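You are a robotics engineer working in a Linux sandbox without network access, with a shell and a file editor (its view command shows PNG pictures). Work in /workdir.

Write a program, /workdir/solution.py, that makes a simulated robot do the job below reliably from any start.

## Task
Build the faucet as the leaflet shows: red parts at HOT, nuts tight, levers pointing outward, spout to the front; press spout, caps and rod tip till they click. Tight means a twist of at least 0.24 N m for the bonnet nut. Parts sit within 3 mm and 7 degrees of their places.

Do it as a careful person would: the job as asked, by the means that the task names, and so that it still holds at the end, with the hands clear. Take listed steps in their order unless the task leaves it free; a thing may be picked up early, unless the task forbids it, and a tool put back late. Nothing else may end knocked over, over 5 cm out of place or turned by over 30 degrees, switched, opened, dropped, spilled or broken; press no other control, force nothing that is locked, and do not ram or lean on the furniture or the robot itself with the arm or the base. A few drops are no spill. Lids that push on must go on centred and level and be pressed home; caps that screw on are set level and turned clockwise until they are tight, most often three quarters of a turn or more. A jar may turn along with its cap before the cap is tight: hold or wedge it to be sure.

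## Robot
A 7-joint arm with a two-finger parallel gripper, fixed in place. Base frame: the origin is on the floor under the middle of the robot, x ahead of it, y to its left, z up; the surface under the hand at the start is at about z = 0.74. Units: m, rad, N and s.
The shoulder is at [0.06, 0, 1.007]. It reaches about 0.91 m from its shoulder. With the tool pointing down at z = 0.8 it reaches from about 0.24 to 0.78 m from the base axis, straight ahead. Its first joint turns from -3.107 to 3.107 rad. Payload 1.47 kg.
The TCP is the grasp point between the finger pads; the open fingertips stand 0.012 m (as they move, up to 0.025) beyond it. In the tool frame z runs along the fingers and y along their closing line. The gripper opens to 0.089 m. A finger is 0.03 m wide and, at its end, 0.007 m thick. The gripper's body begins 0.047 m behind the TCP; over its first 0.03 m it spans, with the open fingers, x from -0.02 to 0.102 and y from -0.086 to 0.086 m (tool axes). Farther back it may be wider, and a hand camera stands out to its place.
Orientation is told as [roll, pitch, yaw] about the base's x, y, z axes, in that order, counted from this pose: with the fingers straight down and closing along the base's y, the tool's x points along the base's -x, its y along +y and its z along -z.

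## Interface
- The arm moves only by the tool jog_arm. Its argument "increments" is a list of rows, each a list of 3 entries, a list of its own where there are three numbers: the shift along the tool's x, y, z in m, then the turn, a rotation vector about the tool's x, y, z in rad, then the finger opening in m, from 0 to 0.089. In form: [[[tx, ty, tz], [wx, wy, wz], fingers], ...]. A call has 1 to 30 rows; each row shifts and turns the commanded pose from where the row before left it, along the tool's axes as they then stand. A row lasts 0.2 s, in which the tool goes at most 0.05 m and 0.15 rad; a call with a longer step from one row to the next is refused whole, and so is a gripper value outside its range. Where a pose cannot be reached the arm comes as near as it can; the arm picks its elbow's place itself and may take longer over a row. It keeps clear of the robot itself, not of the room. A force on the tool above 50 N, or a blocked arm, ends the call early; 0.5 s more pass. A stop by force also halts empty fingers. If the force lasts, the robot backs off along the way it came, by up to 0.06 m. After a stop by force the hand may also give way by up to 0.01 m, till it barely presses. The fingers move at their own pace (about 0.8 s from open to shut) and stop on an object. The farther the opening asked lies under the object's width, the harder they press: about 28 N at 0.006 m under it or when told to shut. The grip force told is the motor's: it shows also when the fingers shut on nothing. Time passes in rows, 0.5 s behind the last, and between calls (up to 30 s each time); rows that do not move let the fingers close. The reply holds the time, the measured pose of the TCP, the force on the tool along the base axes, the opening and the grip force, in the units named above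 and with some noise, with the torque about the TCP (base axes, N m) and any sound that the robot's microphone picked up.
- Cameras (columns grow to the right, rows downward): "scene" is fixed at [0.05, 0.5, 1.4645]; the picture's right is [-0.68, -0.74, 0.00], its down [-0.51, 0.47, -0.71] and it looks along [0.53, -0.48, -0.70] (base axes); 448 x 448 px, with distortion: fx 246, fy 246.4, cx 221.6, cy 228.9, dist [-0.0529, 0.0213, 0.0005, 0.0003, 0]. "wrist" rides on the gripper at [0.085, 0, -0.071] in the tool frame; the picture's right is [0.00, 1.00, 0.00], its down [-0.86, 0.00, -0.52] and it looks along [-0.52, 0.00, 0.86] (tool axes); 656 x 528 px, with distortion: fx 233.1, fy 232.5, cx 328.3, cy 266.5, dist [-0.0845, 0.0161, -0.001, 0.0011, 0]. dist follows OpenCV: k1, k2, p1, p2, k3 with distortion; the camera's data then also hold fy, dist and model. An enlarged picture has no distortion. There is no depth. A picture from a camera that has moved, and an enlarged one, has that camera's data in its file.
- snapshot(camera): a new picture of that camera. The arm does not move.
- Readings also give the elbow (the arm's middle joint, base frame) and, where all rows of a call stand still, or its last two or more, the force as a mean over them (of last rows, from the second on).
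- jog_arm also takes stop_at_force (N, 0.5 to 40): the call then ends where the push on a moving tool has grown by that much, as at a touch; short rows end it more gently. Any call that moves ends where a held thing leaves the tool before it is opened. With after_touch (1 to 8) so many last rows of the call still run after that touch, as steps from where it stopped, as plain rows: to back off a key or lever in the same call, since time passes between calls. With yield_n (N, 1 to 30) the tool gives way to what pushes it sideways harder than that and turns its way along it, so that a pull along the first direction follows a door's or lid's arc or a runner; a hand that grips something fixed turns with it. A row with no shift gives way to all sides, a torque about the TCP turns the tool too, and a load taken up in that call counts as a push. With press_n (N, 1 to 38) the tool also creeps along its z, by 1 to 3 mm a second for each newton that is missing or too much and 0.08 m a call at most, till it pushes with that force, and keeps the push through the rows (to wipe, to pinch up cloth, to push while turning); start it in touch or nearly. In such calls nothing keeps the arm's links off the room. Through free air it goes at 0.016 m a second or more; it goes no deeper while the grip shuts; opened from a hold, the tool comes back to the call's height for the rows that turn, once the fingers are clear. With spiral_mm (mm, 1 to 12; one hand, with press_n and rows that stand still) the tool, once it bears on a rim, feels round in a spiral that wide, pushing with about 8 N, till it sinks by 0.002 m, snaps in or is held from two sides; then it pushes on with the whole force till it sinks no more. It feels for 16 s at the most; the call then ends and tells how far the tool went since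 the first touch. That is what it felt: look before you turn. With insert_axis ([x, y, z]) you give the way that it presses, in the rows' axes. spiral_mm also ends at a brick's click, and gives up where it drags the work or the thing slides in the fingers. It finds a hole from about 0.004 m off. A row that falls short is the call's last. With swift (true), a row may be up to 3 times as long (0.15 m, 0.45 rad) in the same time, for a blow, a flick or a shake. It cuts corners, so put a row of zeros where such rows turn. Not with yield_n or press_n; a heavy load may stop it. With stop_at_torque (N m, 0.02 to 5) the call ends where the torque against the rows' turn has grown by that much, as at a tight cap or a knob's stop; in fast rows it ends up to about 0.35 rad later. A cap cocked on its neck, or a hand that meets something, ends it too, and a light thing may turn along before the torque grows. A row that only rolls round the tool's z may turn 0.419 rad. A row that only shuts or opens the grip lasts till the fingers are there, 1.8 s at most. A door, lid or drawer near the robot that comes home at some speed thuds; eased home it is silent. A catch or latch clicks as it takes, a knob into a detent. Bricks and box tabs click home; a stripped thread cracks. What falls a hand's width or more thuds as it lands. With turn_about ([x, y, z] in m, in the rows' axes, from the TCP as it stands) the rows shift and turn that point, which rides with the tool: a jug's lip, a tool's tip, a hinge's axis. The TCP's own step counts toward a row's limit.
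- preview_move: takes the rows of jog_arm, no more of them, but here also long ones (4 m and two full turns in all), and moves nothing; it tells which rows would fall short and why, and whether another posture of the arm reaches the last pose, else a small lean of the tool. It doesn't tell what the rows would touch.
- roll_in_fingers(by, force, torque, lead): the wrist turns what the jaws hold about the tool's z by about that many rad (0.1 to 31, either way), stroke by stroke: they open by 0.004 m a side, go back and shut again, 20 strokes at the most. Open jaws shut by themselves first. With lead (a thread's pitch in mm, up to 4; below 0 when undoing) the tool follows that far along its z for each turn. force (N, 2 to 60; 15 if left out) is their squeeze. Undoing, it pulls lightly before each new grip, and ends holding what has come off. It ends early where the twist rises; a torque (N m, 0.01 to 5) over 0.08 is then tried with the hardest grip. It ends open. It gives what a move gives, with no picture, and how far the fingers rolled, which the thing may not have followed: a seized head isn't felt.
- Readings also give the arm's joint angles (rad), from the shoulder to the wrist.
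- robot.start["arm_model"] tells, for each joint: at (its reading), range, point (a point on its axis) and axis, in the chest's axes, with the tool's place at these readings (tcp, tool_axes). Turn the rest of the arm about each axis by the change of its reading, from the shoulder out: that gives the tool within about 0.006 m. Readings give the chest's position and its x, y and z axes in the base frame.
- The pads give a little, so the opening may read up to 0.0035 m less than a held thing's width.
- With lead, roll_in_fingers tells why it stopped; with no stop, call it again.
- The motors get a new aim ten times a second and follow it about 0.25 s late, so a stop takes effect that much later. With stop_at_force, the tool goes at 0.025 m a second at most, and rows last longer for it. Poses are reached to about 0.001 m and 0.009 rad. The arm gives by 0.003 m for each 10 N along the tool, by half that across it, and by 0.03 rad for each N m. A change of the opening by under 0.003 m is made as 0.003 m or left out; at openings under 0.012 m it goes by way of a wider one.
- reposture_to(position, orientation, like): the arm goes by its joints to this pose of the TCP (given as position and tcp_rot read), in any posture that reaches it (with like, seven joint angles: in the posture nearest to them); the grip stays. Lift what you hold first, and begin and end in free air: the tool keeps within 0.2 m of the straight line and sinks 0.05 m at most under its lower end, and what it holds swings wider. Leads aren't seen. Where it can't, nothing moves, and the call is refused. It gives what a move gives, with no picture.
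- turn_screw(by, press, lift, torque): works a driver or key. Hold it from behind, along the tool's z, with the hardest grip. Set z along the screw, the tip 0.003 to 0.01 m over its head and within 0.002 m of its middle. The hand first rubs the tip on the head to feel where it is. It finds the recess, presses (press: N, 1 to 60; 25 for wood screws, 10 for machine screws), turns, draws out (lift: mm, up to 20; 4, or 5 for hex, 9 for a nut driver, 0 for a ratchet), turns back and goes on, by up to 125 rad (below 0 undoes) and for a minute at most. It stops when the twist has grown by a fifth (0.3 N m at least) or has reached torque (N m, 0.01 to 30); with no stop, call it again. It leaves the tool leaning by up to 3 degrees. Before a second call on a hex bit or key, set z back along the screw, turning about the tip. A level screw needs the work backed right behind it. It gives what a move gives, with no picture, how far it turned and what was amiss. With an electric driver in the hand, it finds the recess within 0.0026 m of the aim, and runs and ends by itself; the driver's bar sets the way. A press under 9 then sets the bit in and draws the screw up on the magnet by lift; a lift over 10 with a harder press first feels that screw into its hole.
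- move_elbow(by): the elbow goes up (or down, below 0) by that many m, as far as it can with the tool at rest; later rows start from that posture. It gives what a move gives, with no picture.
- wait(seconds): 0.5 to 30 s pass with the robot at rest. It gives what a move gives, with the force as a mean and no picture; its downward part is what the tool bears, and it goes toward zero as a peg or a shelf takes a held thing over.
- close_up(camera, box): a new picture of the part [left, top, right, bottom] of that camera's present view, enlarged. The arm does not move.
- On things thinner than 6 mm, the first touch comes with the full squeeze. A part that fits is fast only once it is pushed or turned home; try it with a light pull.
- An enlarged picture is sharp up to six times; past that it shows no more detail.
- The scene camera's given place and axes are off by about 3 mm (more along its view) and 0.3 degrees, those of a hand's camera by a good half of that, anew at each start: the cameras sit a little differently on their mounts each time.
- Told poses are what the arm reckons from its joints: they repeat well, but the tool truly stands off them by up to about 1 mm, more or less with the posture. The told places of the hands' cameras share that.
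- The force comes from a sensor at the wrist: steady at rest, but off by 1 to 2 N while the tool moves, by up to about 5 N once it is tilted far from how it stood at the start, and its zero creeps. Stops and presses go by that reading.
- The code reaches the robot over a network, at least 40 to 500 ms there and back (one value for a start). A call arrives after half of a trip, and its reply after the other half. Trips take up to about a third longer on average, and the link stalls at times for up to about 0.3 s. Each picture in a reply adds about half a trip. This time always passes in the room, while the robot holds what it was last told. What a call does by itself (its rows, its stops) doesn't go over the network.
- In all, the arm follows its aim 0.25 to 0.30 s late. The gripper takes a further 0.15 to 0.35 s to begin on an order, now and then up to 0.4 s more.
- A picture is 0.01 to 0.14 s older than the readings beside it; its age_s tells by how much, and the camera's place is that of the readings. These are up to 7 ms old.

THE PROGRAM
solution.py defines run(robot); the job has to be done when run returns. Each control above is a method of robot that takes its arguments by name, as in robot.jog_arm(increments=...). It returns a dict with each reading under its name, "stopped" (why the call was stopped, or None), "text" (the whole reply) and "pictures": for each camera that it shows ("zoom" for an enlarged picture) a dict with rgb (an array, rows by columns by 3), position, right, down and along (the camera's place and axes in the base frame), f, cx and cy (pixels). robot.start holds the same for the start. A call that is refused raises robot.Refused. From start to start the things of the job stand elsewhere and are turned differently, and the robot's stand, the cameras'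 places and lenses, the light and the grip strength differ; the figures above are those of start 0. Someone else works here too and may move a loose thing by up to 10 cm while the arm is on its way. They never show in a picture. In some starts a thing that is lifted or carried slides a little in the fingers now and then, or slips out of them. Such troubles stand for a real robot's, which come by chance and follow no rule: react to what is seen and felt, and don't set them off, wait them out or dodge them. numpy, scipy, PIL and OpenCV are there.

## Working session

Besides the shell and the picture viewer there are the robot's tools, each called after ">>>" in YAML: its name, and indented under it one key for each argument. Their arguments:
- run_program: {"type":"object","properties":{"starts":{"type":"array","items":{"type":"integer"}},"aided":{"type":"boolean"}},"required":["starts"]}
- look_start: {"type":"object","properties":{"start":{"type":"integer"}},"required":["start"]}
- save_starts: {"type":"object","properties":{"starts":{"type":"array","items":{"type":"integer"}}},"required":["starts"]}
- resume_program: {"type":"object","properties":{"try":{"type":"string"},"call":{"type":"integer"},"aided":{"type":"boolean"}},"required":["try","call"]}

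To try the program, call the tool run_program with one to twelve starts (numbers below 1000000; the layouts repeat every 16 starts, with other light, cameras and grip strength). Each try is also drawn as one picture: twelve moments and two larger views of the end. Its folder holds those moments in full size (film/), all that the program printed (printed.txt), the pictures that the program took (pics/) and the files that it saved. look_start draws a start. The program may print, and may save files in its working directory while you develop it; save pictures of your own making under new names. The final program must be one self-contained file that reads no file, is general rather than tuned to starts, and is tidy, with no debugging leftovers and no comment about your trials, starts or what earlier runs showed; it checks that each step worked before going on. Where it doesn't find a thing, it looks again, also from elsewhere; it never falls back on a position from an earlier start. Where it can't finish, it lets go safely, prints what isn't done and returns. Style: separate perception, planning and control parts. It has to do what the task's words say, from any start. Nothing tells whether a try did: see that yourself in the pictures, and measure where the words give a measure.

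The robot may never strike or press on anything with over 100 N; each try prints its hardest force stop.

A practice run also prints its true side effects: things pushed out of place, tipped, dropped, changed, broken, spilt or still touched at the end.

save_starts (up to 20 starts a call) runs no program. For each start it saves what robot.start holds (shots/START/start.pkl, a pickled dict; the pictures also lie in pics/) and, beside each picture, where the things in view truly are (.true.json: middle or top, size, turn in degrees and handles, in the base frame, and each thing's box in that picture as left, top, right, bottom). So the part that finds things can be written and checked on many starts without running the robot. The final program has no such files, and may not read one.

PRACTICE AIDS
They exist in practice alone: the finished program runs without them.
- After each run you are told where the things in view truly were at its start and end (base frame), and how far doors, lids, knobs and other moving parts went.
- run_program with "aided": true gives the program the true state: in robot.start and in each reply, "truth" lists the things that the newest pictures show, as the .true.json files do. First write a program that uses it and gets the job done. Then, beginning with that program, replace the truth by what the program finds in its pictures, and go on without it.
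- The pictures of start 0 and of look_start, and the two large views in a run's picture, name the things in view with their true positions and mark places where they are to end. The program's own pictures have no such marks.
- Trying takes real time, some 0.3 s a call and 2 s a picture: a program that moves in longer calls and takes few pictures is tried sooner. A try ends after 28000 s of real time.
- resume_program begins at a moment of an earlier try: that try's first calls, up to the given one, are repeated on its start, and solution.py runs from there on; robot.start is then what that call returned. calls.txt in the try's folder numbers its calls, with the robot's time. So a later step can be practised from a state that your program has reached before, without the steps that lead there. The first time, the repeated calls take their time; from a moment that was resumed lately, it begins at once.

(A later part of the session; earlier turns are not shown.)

```bash
cd /workdir; cat src/a_geometry.py src/a_models.py src/e_control.py
```

```text
"""Assembles a three-hole faucet in the order of its leaflet.

The file has five parts: geometry and part models, perception, planning, control, and the job itself.
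"""
import itertools
from contextlib import suppress
from dataclasses import dataclass
from functools import cache, cached_property

import cv2
import numpy as np
from scipy.optimize import least_squares
from scipy.spatial import cKDTree
from scipy.spatial.transform import Rotation

# ======================================================================================================
# Geometry and part models
# ======================================================================================================

MM = 1e-3
DEG = np.pi / 180
X, Y, Z = np.eye(3)


def unit(v):
    return v / (np.linalg.norm(v, axis=-1, keepdims=True) + 1e-12)


def wrap(angle, period=2 * np.pi):
    return (angle + period / 2) % period - period / 2


def turn(rotation_vector):
    return Rotation.from_rotvec(rotation_vector).as_matrix()


def turn_vector(matrix):
    return Rotation.from_matrix(matrix).as_rotvec()


def swing(a, b):
    """Rotation vector of the shortest turn from direction a to direction b."""
    axis = np.cross(a, b)
    if np.linalg.norm(axis) < 1e-9:
        axis = np.cross(a, X if abs(a[0]) < 0.9 else Y) * 1e-9
    return unit(axis / np.linalg.norm(axis)) * np.arctan2(np.linalg.norm(axis), np.dot(a, b))


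class Pose:
    """A rigid transform, or a stack of them."""

    def __init__(self, t=(0, 0, 0), R=None):
        self.t = np.array(t, float)
        self.R = np.eye(3) if R is None else np.array(R, float)

    def __matmul__(self, other):
        return Pose(self(other.t), self.R @ other.R)

    def __call__(self, points):
        return np.asarray(points) @ self.R.T + self.t

    def __getitem__(self, index):
        return Pose(self.t[index], self.R[index])

    def inverse(self):
        return Pose(-self.R.T @ self.t, self.R.T)

    def shifted(self, by):
        return Pose(self.t + by, self.R)

    def turned(self, rotation_vector, about=None):
        about, R = self.t if about is None else about, turn(rotation_vector)
        return Pose(about + R @ (self.t - about), R @ self.R)

    @property
    def axis(self):
        return self.R[..., 2]

    @property
    def tilt(self):
        return np.arccos(np.clip(self.R[2, 2], -1, 1))

    @property
    def yaw(self):
        level = turn(swing(self.axis, Z)) @ self.R
        return np.arctan2(level[1, 0], level[0, 0])


def upright(t, yaw=0.0):
    return Pose(t, turn(Z * yaw))


def lathe(profile, sides=40):
    """Rings of a solid of revolution; the (radius, height) profile in mm has the solid on its left."""
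    r, z = np.array(profile, float).T[:, :, None] * MM
    a = (np.arange(sides) + 0.5) * 2 * np.pi / sides
    return np.stack([r * np.cos(a), r * np.sin(a), z + 0 * a], -1)


def square(profile):
    """Like lathe, for a square section; the profile gives half widths."""
    return lathe([(w * np.sqrt(2), z) for w, z in profile], 4)


def box(x, y, z):
    """Rings of a box with the given extents in mm."""
    low, high = np.array([x, y, z], float).T * MM
    return (low + high) / 2 + square([(0, -1), (1, -1), (1, 1), (0, 1)]) / MM * (high - low) / 2


def tube(path, sides=32):
    """Rings of a tube with a closed far end, along a path of (x, z, radius) in mm."""
    steps = unit(np.diff(np.array(path, float)[:, :2], axis=0))
    headings = np.arctan2(*np.vstack([steps[:1], steps[1:] + steps[:-1], steps[-1:]]).T)
    rings = [Pose([x * MM, 0, z * MM], turn(Y * heading))(lathe([(r, 0)], sides)[0])
             for (x, z, r), heading in zip(path, headings)]
    return np.array([*rings, np.tile(rings[-1].mean(0), (sides, 1))])


class Mesh:
    """A quad mesh joined from stacks of rings; folds sharper than `sharp` show as lines in a picture."""

    def __init__(self, *stacks, sharp=30 * DEG):
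        self.stacks = stacks
        vertices, quads, edges, sides = [], [], [], []
        for rings in stacks:
            corner = sum(map(len, vertices)) + np.arange(rings[..., 0].size).reshape(rings.shape[:2])
            face = sum(map(len, quads)) + np.arange(corner[1:].size).reshape(corner[1:].shape)
            after = np.roll(corner, -1, 1)
            vertices.append(rings.reshape(-1, 3))
            quads.append(np.stack([corner[:-1], after[:-1], after[1:], corner[1:]], -1).reshape(-1, 4))
            edges += [np.stack([corner[1:-1], after[1:-1]], -1), np.stack([corner[:-1], corner[1:]], -1)]
            sides += [np.stack([face[:-1], face[1:]], -1), np.stack([np.roll(face, 1, 1), face], -1)]
            if np.allclose(rings[0], rings[-1]):
                edges.append(np.stack([corner[0], after[0]], -1))
                sides.append(np.stack([face[-1], face[0]], -1))
        self.vertices = np.vstack(vertices)
        self.quads = q = self.vertices[np.vstack(quads)]
        self.edges = self.vertices[np.vstack([e.reshape(-1, 2) for e in edges])]
        self.sides = np.vstack([s.reshape(-1, 2) for s in sides])
        self.normals = unit(np.cross(q[:, 2] - q[:, 0], q[:, 3] - q[:, 1]) / MM ** 2)
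        self.sharp = self.normals[self.sides].prod(1).sum(-1) < np.cos(sharp)
        low, high = self.vertices.min(0), self.vertices.max(0)
        self.centre = (low + high) / 2
        self.radius = np.linalg.norm(self.vertices - self.centre, axis=1).max()

    def faces_toward(self, eye):
        return ((eye - self.quads.mean(1)) * self.normals).sum(-1) > 0

    def hides(self, eye, points):
        """Which points lie behind this mesh as seen from the eye."""
        front = self.faces_toward(eye)
        corners, normals, rays = self.quads[front] - eye, self.normals[front], points - eye
        walls = np.cross(corners, np.roll(corners, -1, 1))
        behind = rays @ normals.T < (corners[:, 0] * normals).sum(-1) - 0.15 * MM
        for k in range(4):
            behind &= rays @ walls[:, k].T <= 0
        return behind.any(1)

    def outline(self, eye, count):
        """Points on the folds and contours that the eye sees, and the lines' directions there."""
        front = self.faces_toward(eye)[self.sides]
        edges = self.edges[front.any(1) & (self.sharp | ~front.all(1))]
        steps = edges[:, 1] - edges[:, 0]
        lengths = np.linalg.norm(np.cross(steps, unit(edges[:, 0] - eye)), axis=1) + 1e-12
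        ends = np.cumsum(lengths)
        marks = (np.arange(count) + 0.5) * ends[-1] / count
        k = np.searchsorted(ends, marks)
        points = edges[k, 1] - steps[k] * ((ends[k] - marks) / lengths[k])[:, None]
        seen = ~self.hides(eye, points)
        return points[seen], unit(steps[k])[seen]

    @cached_property
    def surface(self):
        """Points spread over the surface."""
        points, spacing = [], 3 * MM
        for a, b, c, d in self.quads:
            u, v = (np.linspace(0, 1, 2 + int(np.linalg.norm(side) / spacing))[:, None] for side in (c - d, d - a))
            near, far = a + u * (b - a), d + u * (c - d)
            points.append((near + v[:, None] * (far - near)).reshape(-1, 3))
        points = np.vstack(points)
        return points[np.unique(np.round(points / spacing), axis=0, return_index=True)[1]]


# Parts stand on z = 0 with their axis along z; a lever's handle and the spout's nose point along x.
RING = Mesh(lathe([(20, 0), (25.5, 0), (25.5, 10), (19.9, 10), (19.2, 9.3), (19.2, 0.7), (20, 0)]))
CARTRIDGE = Mesh(lathe([(0, 0), (8.8, 0), (8.8, 26), (5.9, 26), (5.9, 51), (5.1, 51.8), (0, 51.8)], 32),
                 square([(3.7, 51.8), (3.7, 67.4), (0, 67.4)]),
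                 lathe([(2, 67.4), (2, 72), (1.1, 73), (0, 73)], 16),
                 box((-12.7, 12.7), (-3.3, 3.3), (17.8, 21.8)))
NUT = Mesh(lathe([(15, 0), (17.85, 0), (17.85, 17.7), (7.3, 17.7), (6.6, 16.9), (6.6, 14), (15, 14), (15, 0)]))
BELL = Mesh(lathe([(19.5, 0), (22.5, 0), (22.5, 22), (21.6, 28), (13.8, 40.2), (11, 45), (6.7, 45), (6.7, 38),
                   (19.5, 22), (19.5, 0)]), sharp=50 * DEG)
LEVER = Mesh(lathe([(6.2, 0), (11, 0), (11, 16), (6.2, 16)]), square([(6.3, 16), (4.2, 16), (4.2, 0), (6.3, 0)]),
             Pose([0, 0, 7.8 * MM], turn(Y * np.pi / 2))(
                 lathe([(4.2, 10), (6.4, 50.6), (6.4, 58), (3.9, 62), (0, 62)], 24)), sharp=60 * DEG)
CAP = Mesh(lathe([(0, 6), (2.5, 6), (2.5, 0.7), (3.2, 0), (9, 0), (9, 10.2), (5.4, 12), (0, 13)]), sharp=40 * DEG)
ROD = Mesh(lathe([(0, 0), (4, 0), (4, 84), (2, 84), (2, 88.4), (1.3, 89.3), (0, 89.3)], 24))
TIP = Mesh(lathe([(0, 6), (2.3, 6), (2.3, 0.7), (3, 0), (8, 0), (8, 13.1), (4.8, 15), (0, 16)]), sharp=40 * DEG)
SPOUT = Mesh(lathe([(0, 30), (9.5, 30), (9.5, 1.3), (10.8, 0), (22.5, 0), (22.5, 5.2), (16, 14.2), (14.9, 28),
                    (13.9, 52)]),
             tube([(0, 52, 13.8), (0.4, 60, 13.7), (2.9, 67.1, 13.7), (7.4, 73.6, 13.6), (13.5, 80, 13.3),
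                   (21.1, 85.7, 12.8), (29.9, 90.2, 12.3), (39.7, 92.9, 11.9), (50, 93.5, 11.6), (60.5, 91.6, 11.4),
                   (70.6, 87, 11.2), (80, 79.2, 11.1), (88.2, 68.1, 10.9)], 24), sharp=60 * DEG)


def circle(radius, height):
    return lathe([(radius, height)], 10)[0]


def line(start, end):
    return np.linspace(start, end, 8) * MM


@dataclass(eq=False)
class Kind:
    """A kind of part: how many there are, how it looks, and where the fingers may hold it. Sizes are in mm."""
    name: str
    count: int
    mesh: Mesh
    colour: str
    marks: np.ndarray  # points that show this colour
    width: float = 0  # between the fingers
    band: tuple = (0, 0)  # the heights between which the fingers hold it
    falls: tuple = ()  # the tilts about x, in degrees, at which it can lie
    sides: int = 0  # from how many sides it looks alike; 0 for a round part
    holder: object = None  # the kind of thing that it stands in or on at first
    heavy: bool = False  # it swings between the pads unless they span its whole band

    def look(self, lying):
        """The colour and its marks. Upright chrome mirrors the mat, so only a hole in it shows; lying, it shines."""
        return ("chrome", circle(12, 14)) if lying and self.colour == "dark" else (self.colour, self.marks)


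PEG = Kind("peg", 1, Mesh(lathe([(0, 0), (9, 0), (9, 21.1), (8.1, 22), (0, 22)])), "wood", circle(4, 20))
WIDE_CUP = Kind("wide cup", 2, Mesh(lathe([(9.3, 0), (15, 0), (15, 10), (9.3, 10), (9.3, 0)])), "wood", circle(12, 10))
TALL_CUP = Kind("tall cup", 1, Mesh(lathe([(4.5, 0), (11, 0), (11, 23), (4.5, 23), (4.5, 0)])), "wood", circle(8, 23))
KINDS = {kind.name: kind for kind in (
    Kind("nut", 2, NUT, "brass", circle(12, 17), 35.7, (3, 17.7), (90, 180)),
    *(Kind(f"{colour} cartridge", 1, CARTRIDGE, colour, line((0, 0, 16), (0, 0, 44)), 7.4, (53.5, 67), (90,), 2,
           WIDE_CUP) for colour in ("red", "blue")),
    *(Kind(f"{colour} cap", 1, CAP, colour, circle(4, 8), 18, (2, 10.2), (90, 180)) for colour in ("red", "blue")),
    Kind("ring", 3, RING, "black", circle(22.3, 9), 51, (2, 10)),
    Kind("lever", 2, LEVER, "brass", line((15, 0, 9), (57, 0, 9)), 23.6, (2.5, 16), (90,), 1),
    Kind("tip", 1, TIP, "brass", circle(4, 10), 16, (2, 13.1), (90, 180)),
    Kind("rod", 1, ROD, "chrome", line((0, 0, 5), (0, 0, 88)), 8, (62, 84), (90,), 0, TALL_CUP),
    Kind("spout", 1, SPOUT, "chrome", SPOUT.stacks[1][1:-1].mean(1), 28.8, (35, 56), (96, -96), 1, PEG, True),
    Kind("bell", 2, BELL, "dark", circle(3, 45), 45, (6, 22), (90, 122, 180)))}

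# The deck's frame lies on the mat under the spout's stub, with x to the rear.
SLAB = Mesh(box((-52, 52), (-145, 145), (0, 20)))
FLANGE = [(0, 20), (18.5, 20), (18.5, 22.7), (17.3, 24)]
VALVE = Mesh(lathe(FLANGE + [(14, 24), (14, 46), (10.5, 46), (9.5, 44.9), (9.5, 24), (0, 24)]))
STUB = Mesh(lathe(FLANGE + [(9, 24), (9, 54.5), (7.5, 56), (0, 56)]))
GUIDE = Mesh(lathe([(0, 20), (8, 20), (8, 42), (5.6, 42), (4.6, 40.8), (4.6, 24), (0, 24)]))
FITTINGS = {"left": (VALVE, Pose([0, 102 * MM, 0])), "right": (VALVE, Pose([0, -102 * MM, 0])),
            "stub": (STUB, Pose()), "guide": (GUIDE, Pose([37 * MM, 0, 0]))}
DECK = Mesh(*SLAB.stacks, *(pose(rings) for mesh, pose in FITTINGS.values() for rings in mesh.stacks))
SLAB_TOP = 20 * MM
DECK_BLOCKS = np.array([(52, 145, 20), (64, 30, 14), (30, 157, 14)]) * MM  # slab and cleats: half sizes and heights
BOARD_FACE = Pose([0, 0, 5 * MM], turn(Y * 29 * DEG))  # the leaflet leans on a board behind the mat
BOARD = Mesh(BOARD_FACE(box((0, 2), (-210, 210), (0, 297))))
TABLE_HEIGHT = 0.74
MAT_THICKNESS = 9 * MM
TABLE_FRONT, TABLE_ENDS = 0.045, 0.26  # how far the table reaches beyond the mat; walls stand at its ends

WIDEST = 0.089


def fingertips(opening):
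    """How far the fingertips stand beyond the TCP: the fingers swing on links 55 mm long."""
    return np.sqrt(0.055 ** 2 - (opening / 2 - 0.009) ** 2) - 0.030


def hand_boxes(opening):
    """The hand as boxes (x, y and z extents in mm) in the tool frame; fingers first."""
    gap, tip = opening / 2 / MM, fingertips(opening) / MM
    finger = [((-15, 15), (gap, gap + 7), (tip - 18, tip)), ((-15, 15), (gap, gap + 14), (tip - 40, tip - 16)),
              ((-15, 15), (gap + 3, gap + 27), (tip - 56, tip - 32)), ((-15, 15), (gap, gap + 42), (-85, tip - 52))]
    return np.array(finger + [(x, (-y[1], -y[0]), z) for x, y, z in finger] + [
        ((-21, 21), (-55, 55), (-80, -47)), ((-38, 38), (-58, 58), (-160, -80)), ((-62, -20), (-22, 22), (-140, -85)),
        ((66, 102), (-16, 16), (-92, -47)), ((20, 80), (-10, 10), (-135, -75)), ((-50, 50), (-50, 50), (-205, -160)),
        ((-110, 110), (-110, 110), (-290, -205))])


# ======================================================================================================
# Control
# ======================================================================================================

class Trouble(Exception):
    """A step did not go as planned."""


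class Dropped(Trouble):
    """The part has left the fingers."""


class FellShort(Trouble):
    """The arm did not get to where it was sent."""


class Arm:
    """Moves the arm and the fingers, and keeps the latest readings."""
    GIVE = 0.6 * MM  # how far the tool yields to a newton

    def __init__(self, robot):
        self.robot, self.opening, self.holding, self.clicks = robot, WIDEST, None, 0
        self.zero, self.wary = np.zeros(3), False
        self.note(robot.start)

    def note(self, reply, aim=None):
        """Takes in a reply. The joints move in small jumps, so a small miss shifts the aim only in part."""
        self.reply, self.width = reply, reply["grip_width"]
        self.pose = Pose(reply["position"], Rotation.from_euler("xyz", reply["tcp_rot"]).as_matrix() @ DOWNWARD)
        self.force = np.array(reply.get("mean force", reply["contact_force"])) - self.zero
        self.clicks += any(word in str(reply.get("heard")) for word in ("snap", "click"))
        if aim is None or reply.get("stopped") or np.linalg.norm(self.pose.t - aim.t) > 1.3 * MM:
            self.aim = self.pose
        else:
            self.aim = aim.shifted(0.5 * (self.pose.t - aim.t)).turned(0.5 * turn_vector(self.pose.R @ aim.R.T))
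        if self.holding and self.width < max(self.holding - 6 * MM, self.holding / 2):
            self.holding = None
            raise Dropped("the part left the fingers")

    def command(self, control, aim=None, **arguments):
        try:
            self.note(control(**arguments), aim)
        except self.robot.Refused as refusal:
            raise Trouble(f"the robot refused a move ({refusal})") from refusal

    def rows(self, poses):
        return [[(a.R.T @ (b.t - a.t)).tolist(), turn_vector(a.R.T @ b.R).tolist(), float(self.opening)]
                for a, b in zip([self.aim, *poses], poses)]

    def near(self, pose, distance):
        return np.linalg.norm(self.pose.t - pose.t) < distance and np.trace(self.pose.R.T @ pose.R) > 2.998

    def follow(self, poses, **guards):
        """Runs through the poses. Returns False if the move was stopped on the way or fell short."""
        if self.wary:
            guards.setdefault("stop_at_force", 15)
        for k in range(0, len(poses), 30):
            batch = poses[k:k + 30]
            self.command(self.robot.jog_arm, batch[-1], increments=self.rows(batch), **guards)
            if self.reply["stopped"] or not self.near(batch[-1], 4 * MM):
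                return False
        return True

    def path(self, *waypoints, step=0.04):
        poses, here = [], self.aim
        roll = wrap(roll_of(here) + self.reply["joint angles"][6]) - self.reply["joint angles"][6]
        for there in waypoints:
            leg, roll = between(here, there, roll, step)
            poses, here = poses + leg, there
        return poses

    def move(self, *waypoints, step=0.04):
        """Moves through free air. If that fails, the arm is wary: it feels its way until such a move succeeds."""
        arrived, goal = self.follow(self.path(*waypoints, step=step)), waypoints[-1]
        if not arrived and not self.reply["stopped"] and np.linalg.norm(self.pose.t - goal.t) < 0.02:
            arrived = self.follow(self.path(goal))
        self.wary = not arrived
        if not arrived:
            raise FellShort(f"the arm fell short ({self.reply['stopped'] or 'out of reach'})")

    @property
    def wound_up(self):
        """The arm picks its elbow's place itself, and over many moves that may carry a joint to its stop."""
        joints = self.reply["joint angles"]
        return abs(joints[2]) > 1.4 or abs(joints[4]) > 1.8

    def unwind(self):
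        """Goes high up and takes a posture with the elbow on top."""
        heading = np.clip(azimuth(self.pose.t), -1.6, 1.6)
        home = lookout(heading)
        self.rise(max(1.0 - self.pose.t[2], 0.01))
        self.follow(self.path(home))
        self.command(self.robot.reposture_to, position=home.t.tolist(), like=[float(heading), 0, 0, 1.8, 0, 1.4, 0],
                     orientation=Rotation.from_matrix(home.R @ DOWNWARD).as_euler("xyz").tolist())

    def settle(self, goal, point=np.zeros(3)):
        """Brings a point of the tool's frame precisely to its place, and zeroes the force there."""
        for _ in range(4):
            self.move(goal)
            miss = goal.inverse()(self.pose(point))
            if np.linalg.norm(miss[:2] - point[:2]) < 0.4 * MM and abs(miss[2] - point[2]) < 0.8 * MM:
                break
        self.zero, self.force = self.zero + self.force, np.zeros(3)

    def lower(self, goal):
        """Moves a load through air that should be free. Returns False if it met something."""
        return self.follow(self.path(goal, step=5 * MM), stop_at_force=6)

    def feel(self, goal, force=4, step=1.5 * MM):
        """Moves gently to the goal. Returns False if the tool touched something on the way."""
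        return self.follow(self.path(goal, step=step), stop_at_force=force) and np.linalg.norm(self.force) < force

    def press(self, force, until=lambda: False):
        """Pushes straight down with a rising force until `until` holds, then takes the load off again.
        Under load the arm bends outward, which the steps take back."""
        line = commanded = self.aim
        outward = unit((line.t - SHOULDER) * [1, 1, 0])
        for _ in range(14 + int(force / 2)):
            load = self.force[2]
            if load > force - 1 or until():
                break
            down = np.clip((force - load) * self.GIVE, 1 * MM, 3.5 * MM if load > 3 else 2 * MM)
            aside = 0.7 * (line.t - self.pose.t + self.force * self.GIVE) * [1, 1, 0]
            aside -= outward * 0.3 * down * (load > 1.5)
            goal = self.aim.shifted(aside - Z * down).turned(0.7 * turn_vector(line.R @ self.pose.R.T))
            commanded = commanded @ self.aim.inverse() @ goal
            self.follow(self.path(goal, step=2 * MM))
            if self.reply["stopped"]:
                commanded = self.pose
                break
        rest = line.shifted(Z * (self.pose.t[2] - line.t[2]))
        self.aim = commanded
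        self.follow(self.path(rest, step=4 * MM))

    def rise(self, height):
        self.follow(self.path(self.aim.shifted(Z * height), step=0.015))

    def back_off(self):
        """Lets go of whatever the fingers touch and draws the hand back."""
        self.set_fingers(self.width + 8 * MM if self.opening < self.width - 1 * MM else self.opening)
        self.follow(self.path(self.aim.shifted(-self.aim.axis * 0.045), step=0.015))

    def set_fingers(self, opening):
        self.opening, self.holding = float(np.clip(opening, 0, WIDEST)), None
        self.follow([self.aim] * 2)

    def grip(self, width):
        """Shuts the fingers. Returns whether they stopped on a thing of that width."""
        self.set_fingers(0)
        if width - 4.5 * MM < self.width < width + 3.5 * MM:
            self.holding = self.width
        return bool(self.holding)

    def screw(self, pitch, torque):
        """Turns what lies between the fingers clockwise. Returns whether it came up tight."""
        for _ in range(6):
            self.command(self.robot.roll_in_fingers, by=12, force=25, torque=torque, lead=pitch)
            self.opening = self.width
            if "twist" in str(self.reply["stopped"]) and abs(self.reply["fingers rolled"]) < 0.15:
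                return True
        return False
```

```bash
cd /workdir; cat src/b_vision.py src/c_perception.py
```

```text
# ======================================================================================================
# Perception: pictures and model fitting
# ======================================================================================================

def told_pose(picture):
    axes = np.transpose([picture["right"], picture["down"], picture["along"]])
    return Pose(picture["position"], Rotation.from_matrix(axes).as_matrix())


class View:
    """An undistorted picture with the pose of its camera and the meshes that may block the sight."""

    def __init__(self, rgb, f, centre, camera, blockers=()):
        self.rgb, self.f, self.centre, self.camera, self.blockers = rgb, f, np.array(centre), camera, list(blockers)
        self.size, self.copies = np.array(rgb.shape[1::-1]), {}
        tone = cv2.GaussianBlur(np.sqrt(rgb.astype(np.float32) / 255 + 0.02), (0, 0), 1.0)
        self.gradients = [cv2.Sobel(tone, -1, *order, ksize=3) / 8 for order in ((1, 0), (0, 1))]
        grain = np.percentile(np.linalg.norm(self.gradients[0], axis=-1), 25)
        self.faint = 0.003 + 2 * min(grain, 0.002)

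    @classmethod
    def of(cls, picture, camera=None, blockers=()):
        rgb, f, cx, cy = (picture[key] for key in ("rgb", "f", "cx", "cy"))
        if picture.get("dist") is not None:
            lens = [np.array([[f, 0, cx], [0, fy, cy], [0, 0, 1]]) for fy in (picture.get("fy", f), f)]
            rgb = cv2.undistort(rgb, lens[0], np.array(picture["dist"], float), None, lens[1])
        return cls(rgb, f, (cx, cy), camera or told_pose(picture), blockers)

    def coarse(self, point, pixel):
        """The same view with pixels of the given size at a point."""
        factor = max(round(2 * pixel / self.pixel_size(point)) / 2, 1)
        if factor == 1:
            return self
        if factor not in self.copies:
            rgb = cv2.resize(self.rgb, None, fx=1 / factor, fy=1 / factor, interpolation=cv2.INTER_AREA)
            centre = (self.centre + 0.5) / factor - 0.5
            self.copies[factor] = View(rgb, self.f / factor, centre, self.camera, self.blockers)
        return self.copies[factor]

    def colours(self, points):
        """The picture's colours at a grid of points; black outside of it."""
        return cv2.remap(self.rgb, self.project(points).astype(np.float32), None, cv2.INTER_LINEAR)

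    def project(self, points):
        local = (points - self.camera.t) @ self.camera.R
        return self.centre + self.f * local[..., :2] / np.maximum(local[..., 2:], 1e-3)

    def on_level(self, pixels, height):
        """Where the rays through the pixels meet a level plane."""
        flat = (np.asarray(pixels, float) - self.centre) / self.f
        rays = np.concatenate([flat, np.ones_like(flat[..., :1])], -1) @ self.camera.R.T
        return self.camera.t + rays * (height - self.camera.t[2]) / np.minimum(rays[..., 2:], -1e-3)

    def pixel_size(self, point):
        return (point - self.camera.t) @ self.camera.axis / self.f

    def shows(self, points, margin=3):
        pixels = self.project(points)
        return ((pixels > margin) & (pixels < self.size - 1 - margin)).all(-1)

    def unblocked(self, points, margin=3):
        free = self.shows(points, margin)
        for mesh, pose in self.blockers:
            back = pose.inverse()
            free[free] = ~mesh.hides(back(self.camera.t), back(points[free]))
        return free

    def silhouette(self, things):
        """The pixels that the things cover, and a few around them."""
        mask = np.zeros(self.rgb.shape[:2], np.uint8)
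        for mesh, pose in things:
            for quad in np.clip(self.project(pose(mesh.quads)), -1e4, 1e4).astype(np.int32):
                cv2.fillConvexPoly(mask, quad, 1)
        return cv2.dilate(mask, np.ones((7, 7))) > 0

    def outline(self, mesh, pose, count, margin=3):
        """The visible outline: its points in the mesh's frame, their pixels and the normals in the picture."""
        points, directions = mesh.outline(pose.inverse()(self.camera.t), count)
        free = self.unblocked(pose(points), margin)
        points, directions = points[free], directions[free]
        pixels = self.project(pose(points))
        along = unit(self.project(pose(points + 0.1 * MM * directions)) - pixels)
        return points, pixels, along[:, ::-1] * [-1, 1]

    def edge_strength(self, pixels, normals):
        """How strongly the picture shows an edge across the normals, at pixels of shape (points, samples, 2)."""
        along = normals[:, None, ::-1] * [1, -1]
        gx, gy = (sum(cv2.remap(g, (pixels + k * along).astype(np.float32), None, cv2.INTER_LINEAR)
                      for k in (-2, 0, 2)) / 3 for g in self.gradients)
        nx, ny = normals.T[:, :, None, None]
        return np.maximum(np.linalg.norm(gx * nx + gy * ny, axis=-1) - np.linalg.norm(gy * nx - gx * ny, axis=-1), 0)

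    def edges_near(self, pixels, normals, reach):
        """Offsets along the normals, and weights, of the three clearest edges within reach of each pixel."""
        offsets = np.arange(-reach - 1, reach + 1.5)
        g = self.edge_strength(pixels[:, None] + offsets[:, None] * normals[:, None], normals)
        before, here, after = g[:, :-2], g[:, 1:-1], g[:, 2:]
        peaks = here * ((here >= before) & (here > after) & (here > self.faint / 2))
        exact = offsets[1:-1] + np.clip((before - after) / 2 / np.minimum(before - 2 * here + after, -1e-9), -1, 1)
        best = np.argsort(-peaks, axis=1)[:, :3]
        peaks = np.take_along_axis(peaks, best, 1)
        return np.take_along_axis(exact, best, 1), peaks / (peaks + self.faint)

    @cached_property
    def evidence(self):
        """For each of twelve directions, how clearly (in per cent) an edge with that normal passes each pixel."""
        (gx, gy), layers = self.gradients, []
        for angle in np.arange(12) * np.pi / 12:
            c, s = np.float32([np.cos(angle), np.sin(angle)])
            edge = np.linalg.norm(gx * c + gy * s, axis=-1) - 1.5 * np.linalg.norm(gy * c - gx * s, axis=-1)
            edge = np.maximum(edge - self.faint / 2, 0)
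            edge = cv2.GaussianBlur(edge / (edge + 2 * self.faint), (0, 0), 0.8)
            layers.append(np.round(100 * edge - 60 * cv2.blur(edge, (17, 17))).astype(np.int8))
        return np.pad(np.array(layers)[:, 1:-1, 1:-1], ((0, 0), (1, 1), (1, 1)))

    def match(self, mesh, pose, shifts, count=90):
        """How well the outline lies on edges, for each of the shifts of the pose."""
        points, _, normals = self.outline(mesh, pose, count, margin=-self.size.max())
        if len(points) < count / 4:
            return np.zeros(len(shifts))
        layers = np.round(np.arctan2(normals[:, 1], normals[:, 0]) * 12 / np.pi).astype(int) % 12
        pixels = np.clip(np.round(self.project(pose(points) + shifts[:, None])).astype(int), 0, self.size - 1)
        return self.evidence[layers, pixels[..., 1], pixels[..., 0]].mean(1) / 100


def disc(radius, step):
    """Level shifts that fill a disc."""
    steps = np.arange(-int(radius / step), int(radius / step) + 1) * step
    shifts = np.array([(x, y, 0) for x in steps for y in steps])
    return shifts[np.linalg.norm(shifts, axis=1) <= radius]


def search(views, mesh, poses, shifts):
    """Slides each pose over the shifts. Returns each one's best place with its score, the best first."""
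    found = []
    for pose in poses:
        scores = np.mean([view.match(mesh, pose, shifts) for view in views], 0)
        found.append((scores.max(), pose.shifted(shifts[scores.argmax()])))
    return sorted(found, key=lambda item: -item[0])


@dataclass
class Trace:
    """Outline points of a model paired with the edges found beside them in one view."""
    view: View
    points: np.ndarray
    pixels: np.ndarray
    normals: np.ndarray
    offsets: np.ndarray
    weights: np.ndarray

    def misses(self, pixels, tolerance):
        """Distance in pixels from each point to its likeliest edge, and the weight that pair deserves."""
        gaps = ((pixels - self.pixels) * self.normals).sum(-1)[:, None] - self.offsets
        weights = self.weights * np.exp(-0.5 * (gaps / tolerance) ** 2)
        rows, best = np.arange(len(gaps)), weights.argmax(1)
        return gaps[rows, best], weights[rows, best]


def trace(view, mesh, pose, reach, count=500):
    points, pixels, normals = view.outline(mesh, pose, count)
    if len(points) < 10:
        return None
    return Trace(view, points, pixels, normals, *view.edges_near(pixels, normals, reach))


def refine(views, mesh, pose, spread, frame=np.eye(3), reaches=(10, 5, 3), expected=None):
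    """Fits a pose to the edges in the views. `spread` tells how far it may shift along and turn about the
    axes of `frame` from the expected pose. Returns the pose and the share of the outline that was found."""
    expected = expected or pose
    pivot, prior = mesh.centre, np.diag(1 / np.maximum(spread, 1e-7) ** 2)
    traces = []
    for reach in reaches:
        traces = [t for t in (trace(view, mesh, pose, reach) for view in views) if t]
        for tolerance in np.geomspace(reach * 0.7, max(reach * 0.25, 0.8), 5):
            off = np.r_[(pose(pivot) - expected(pivot)) @ frame, turn_vector(pose.R @ expected.R.T) @ frame]
            normal, pull = prior.copy(), prior @ off
            for t in traces:
                world, camera = pose(t.points), t.view.camera
                pixels = t.view.project(world)
                gaps, weights = t.misses(pixels, tolerance)
                slant = ((pixels - t.view.centre) * t.normals).sum(-1)
                push = np.c_[t.view.f * t.normals, -slant] @ camera.R.T / ((world - camera.t) @ camera.axis)[:, None]
                jacobian = np.c_[push @ frame, np.cross(world - pose(pivot), push) @ frame]
                weights = weights * 0.25 / tolerance ** 2
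                normal += jacobian.T @ (jacobian * weights[:, None])
                pull += jacobian.T @ (gaps * weights)
            step = -np.linalg.solve(normal, pull)
            pose = pose.turned(frame @ step[3:], pose(pivot)).shifted(frame @ step[:3])
    found = [t.misses(t.view.project(pose(t.points)), 1.5)[1] for t in traces]
    return pose, float(np.concatenate(found).mean()) if found else 0.0


# ======================================================================================================
# Perception: the mat, the deck and the loose parts
# ======================================================================================================

def grid(frame, xs, ys):
    """Points on a frame's level plane, with x running down the rows."""
    x, y = np.meshgrid(xs, ys, indexing="ij")
    return frame(np.stack([x, y, 0 * x], -1))


def tints(rgb):
    """The log ratios of red and of blue to green, and the brightness."""
    r, g, b = np.moveaxis(np.log(rgb.astype(np.float32) + 6), -1, 0)
    return np.stack([r - g, b - g, rgb.max(-1) / 255], -1)


def largest_blob(mask):
    count, labels, stats, _ = cv2.connectedComponentsWithStats(mask.astype(np.uint8))
    return labels == 1 + stats[1:, cv2.CC_STAT_AREA].argmax() if count > 1 else mask > 0


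def opened(mask, size):
    return cv2.morphologyEx(mask.astype(np.uint8), cv2.MORPH_OPEN, np.ones((size, size))) > 0


def rectangle_around(points):
    """The frame and half sizes of the tightest level rectangle; its x runs across it, away from the robot."""
    centre, sizes, angle = cv2.minAreaRect(points[:, :2].astype(np.float32))
    yaw = angle * DEG + np.pi / 2 * (sizes[0] > sizes[1])
    yaw = azimuth(centre) + wrap(yaw - azimuth(centre), np.pi)
    return upright([*centre, points[0, 2]], yaw), np.sort(sizes) / 2


def beyond_edges(frame, half, points):
    """How far points lie outside a level rectangle, along its x and along its y."""
    return abs(frame.inverse()(points)[..., :2]) - half


@dataclass
class Mat:
    """The teal mat: its frame and half sizes, its own and the table's tints as the camera shows them, and the
    deck on it with a picture of its bare top."""
    frame: Pose
    half: np.ndarray
    tint: np.ndarray
    table_tint: np.ndarray = None
    deck: Pose = None
    bare_deck: View = None

    def covers(self, points, margin=0.0):
        return beyond_edges(self.frame, self.half, points).max(-1) < margin

    def over_table(self, points):
        x, y, _ = self.frame.inverse()(points).T
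        return (x > -self.half[0] - TABLE_FRONT) & (abs(y) < self.half[1] + TABLE_ENDS)

    def height_at(self, points):
        """The height of the table, the mat or the deck."""
        on_deck = beyond_edges(self.deck, DECK_BLOCKS[:, :2], points[..., None, :]).max(-1) < 0
        return self.frame.t[2] - MAT_THICKNESS * ~self.covers(points) + (on_deck * DECK_BLOCKS[:, 2]).max(-1)

    def rest(self, mesh, pose):
        """The pose raised or lowered until the part just touches the ground."""
        points = pose(mesh.surface)
        return pose.shifted(Z * (self.height_at(points) - points[:, 2]).max())

    def hover(self, mesh, pose):
        """How far a pose is from one in which the part could rest: it needs ground on all sides of its middle."""
        points = pose(mesh.surface)
        gaps = points[:, 2] - self.height_at(points)
        sides = (points - points.mean(0)) @ unit(circle(1, 0)).T > -mesh.radius / 4
        return max(-gaps.min(), *(gaps[side].min() for side in sides.T))

    def slopes(self, point, reach):
        """The outward directions at the edges and corners of the mat and the deck within reach of a point."""
        found = []
        for frame, half in ((self.frame, self.half), (self.deck, DECK_BLOCKS[0, :2])):
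            beyond, signs = beyond_edges(frame, half, point), np.sign(frame.inverse()(point))
            edges = [frame.R[:, k] * signs[k] for k in (0, 1) if beyond[k] > -reach and beyond.max() < reach]
            found += edges + [unit(sum(edges))] if len(edges) == 2 else edges
        return found

    def hides_deck(self, view):
        """Where a picture shows something else than the grain of the deck's top."""
        points = view.on_level(np.indices(view.size).T, self.deck.t[2] + SLAB_TOP)
        on_top = beyond_edges(self.deck, DECK_BLOCKS[0, :2], points).max(-1) < -2 * MM
        if not on_top.any():
            return on_top

        def mean(image, size):
            return cv2.GaussianBlur(image, (0, 0), size / max(view.pixel_size(self.deck.t), 0.3 * MM))

        now, before = (np.log(np.float32(rgb).mean(-1) + 6) for rgb in (view.rgb, self.bare_deck.colours(points)))
        now, before = (mean(image, 0.7 * MM) - mean(image, 3 * MM) for image in (now, before))
        return on_top & (mean(now * before, 2 * MM) + 3e-4 < 0.25 * mean(now ** 2 + before ** 2, 2 * MM))

    def shown_by(self, rgb):
        red, blue, light = np.moveaxis(tints(rgb) - [*self.tint[:2], 0], -1, 0)
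        return (abs(red) < 0.07) & (abs(blue) < 0.12) & (light > 0.15)


def find_mat(view, height):
    """The mat is the greenest large area in the picture. Returns None if there is none."""
    cell = 0.003
    points = grid(Pose([0, 0, height]), np.arange(-0.6, 1.2, cell), np.arange(-1.1, 1.1, cell))
    rgb = cv2.medianBlur(view.colours(points), 5)
    lit = tints(rgb)[rgb.max(-1) > 55]
    greenest = lit[np.argsort(lit[:, 0])[:int(0.15 / cell ** 2)]]
    mat = Mat(Pose(), np.zeros(2), np.median(greenest, 0))
    area = largest_blob(opened(mat.shown_by(rgb), 7))
    if area.sum() * cell ** 2 < 0.1:
        return None
    return Mat(*rectangle_around(points[area]), np.median(tints(rgb[area]), 0))


def trim_mat(views, mat, deck):
    """The mat with its edges measured in close pictures; they run along those of the deck."""
    steps = np.arange(-0.35, 0.25, MM), np.arange(-0.55, 0.55, MM)
    points = grid(deck, *steps)
    colours = np.array([view.colours(points) for view in views])
    area = np.any([mat.shown_by(rgb) for rgb in colours], 0)
    shares = area.mean(1), area.mean(0)
    ends = np.array([step[share > share.max() / 3][[0, -1]] for step, share in zip(steps, shares)])
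    mat = Mat(deck @ Pose([*ends.mean(1), 0]), np.diff(ends)[:, 0] / 2 + MM, mat.tint)
    beside = colours[:, mat.covers(points, 0.03) & ~mat.covers(points, 0.01)]
    mat.table_tint, mat.deck = np.median(tints(beside[beside.any(-1)]), 0), deck
    mat.bare_deck = max(views, key=lambda view: view.shows(deck(SLAB.surface)).sum())
    return mat


def find_slab(view, mat):
    """The deck's rough pose: it is the one big thing on the mat. Returns None if there is none of its size."""
    points = grid(mat.frame.shifted(Z * 20 * MM), *(np.arange(0.02 - h, h - 0.02, 0.002) for h in mat.half))
    other = ~opened(mat.shown_by(cv2.medianBlur(view.colours(points), 3)), 5) & view.shows(points)
    other = largest_blob(opened(other, 35))
    if other.any():
        frame, size = rectangle_around(points[other])
        if np.allclose(size, SLAB.vertices.max(0)[:2], atol=0.025):
            return frame.shifted(-Z * 20 * MM)
    return None


def fit_deck(view, rough):
    """Refines the deck's rough pose in a picture of all of it."""
    poses = [rough.turned(Z * angle) for angle in np.arange(-6, 6.1, 1.5) * DEG]
    pose = search([view.coarse(rough.t, 1.2 * MM)], DECK, poses, disc(0.035, 2 * MM))[0][1]
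    return refine([view], DECK, pose, [0.01, 0.01, 0, 0, 0, 0.03], reaches=(8, 5, 3))


def find_board(views, deck):
    """The foot of the leaflet's board. If it does not show clearly, places that span all the room behind the mat."""
    nearest = deck @ Pose([0.118, 0, -MAT_THICKNESS])
    poses = [nearest @ upright([0.21 * abs(np.sin(yaw)), 0, 0], yaw) for yaw in np.arange(-24, 25) * DEG]
    shifts = grid(Pose(R=deck.R), np.arange(0, 0.1, 3 * MM), np.arange(-0.13, 0.13, 3 * MM)).reshape(-1, 3)
    pose, score = best(refine(views, BOARD, pose, [0.003, 0.003, 0, 0, 0, 0.01], reaches=(3, 3))
                       for _, pose in search(views, BOARD, poses, shifts)[:3])
    return [pose] if score > 0.45 else [nearest @ Pose([0, aside, 0]) for aside in (-0.12, 0.12)]


def red_side(view, deck):
    """Which valve the red label stands at, and which the blue. Returns None if the labels do not show."""
    redness = []
    for side in (1, -1):
        red, blue, _ = np.moveaxis(tints(view.colours(grid(
            deck.shifted(Z * SLAB_TOP), np.arange(-50, 50) * MM, side * np.arange(50, 140) * MM))), -1, 0)
        redness.append(opened((red > 0.6) & (blue > -0.25), 2).sum() - opened((red < -0.2) & (blue > 0.3), 2).sum())
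    if redness[0] * redness[1] >= 0:
        return None
    return ("left", "right") if redness[0] > 0 else ("right", "left")


def calibrate(sightings, mount, deck, deck_height):
    """Finds the camera's true mount and the deck's pose from sightings of the fittings: each holds the hand's
    pose, a point in the deck's frame and that point as the camera saw it."""
    def unpack(p):
        return mount @ Pose(p[:3], turn(p[3:6])), deck.shifted(p[6:9]).turned(Z * p[9])

    def residuals(p):
        camera, frame = unpack(p)
        found = np.array([(hand @ camera).inverse()(frame(point)) for hand, point, _ in sightings])
        seen = np.array([seen for _, _, seen in sightings])
        across, along = found - seen * found[:, 2:] / seen[:, 2:], found[:, 2] / seen[:, 2] - 1
        return np.r_[across[:, :2].ravel() / (0.3 * MM), along / 0.003, p[:3] / (3 * MM), p[3:6] / 0.005,
                     (frame.t[2] - deck_height) / (0.3 * MM)]

    return unpack(least_squares(residuals, np.zeros(10), loss="soft_l1", x_scale=MM).x)


class Eye:
    """The hand's camera."""

    def __init__(self, robot, arm):
        self.robot, self.arm = robot, arm
        self.lens = robot.snapshot(camera="wrist")["pictures"]["wrist"]
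        self.mount = arm.pose.inverse() @ told_pose(self.lens)

    def wide(self):
        return View.of(self.robot.snapshot(camera="wrist")["pictures"]["wrist"], self.arm.pose @ self.mount)

    def look(self, point, radius, blockers=()):
        """An enlarged picture of a ball around a point."""
        camera, lens = self.arm.pose @ self.mount, self.lens
        local = camera.inverse()(point)
        slope = local[:2] / local[2]
        bent = slope * np.polyval([lens["dist"][1], lens["dist"][0], 1], slope @ slope)
        size = np.array(lens["rgb"].shape[1::-1])
        half = size / size[1] * np.clip(radius * lens["f"] / local[2], size[1] / 12, size[1] / 2 - 1)
        middle = np.clip(lens["f"] * bent + [lens["cx"], lens["cy"]], half, size - 1 - half)
        reply = self.robot.close_up(camera="wrist", box=[int(v) for v in (*(middle - half), *(middle + half))])
        hand = Mesh(*(box(*extents) for extents in hand_boxes(self.arm.width)[:9]))
        return View.of(reply["pictures"]["zoom"], camera, [(hand, self.arm.pose), *blockers])
```

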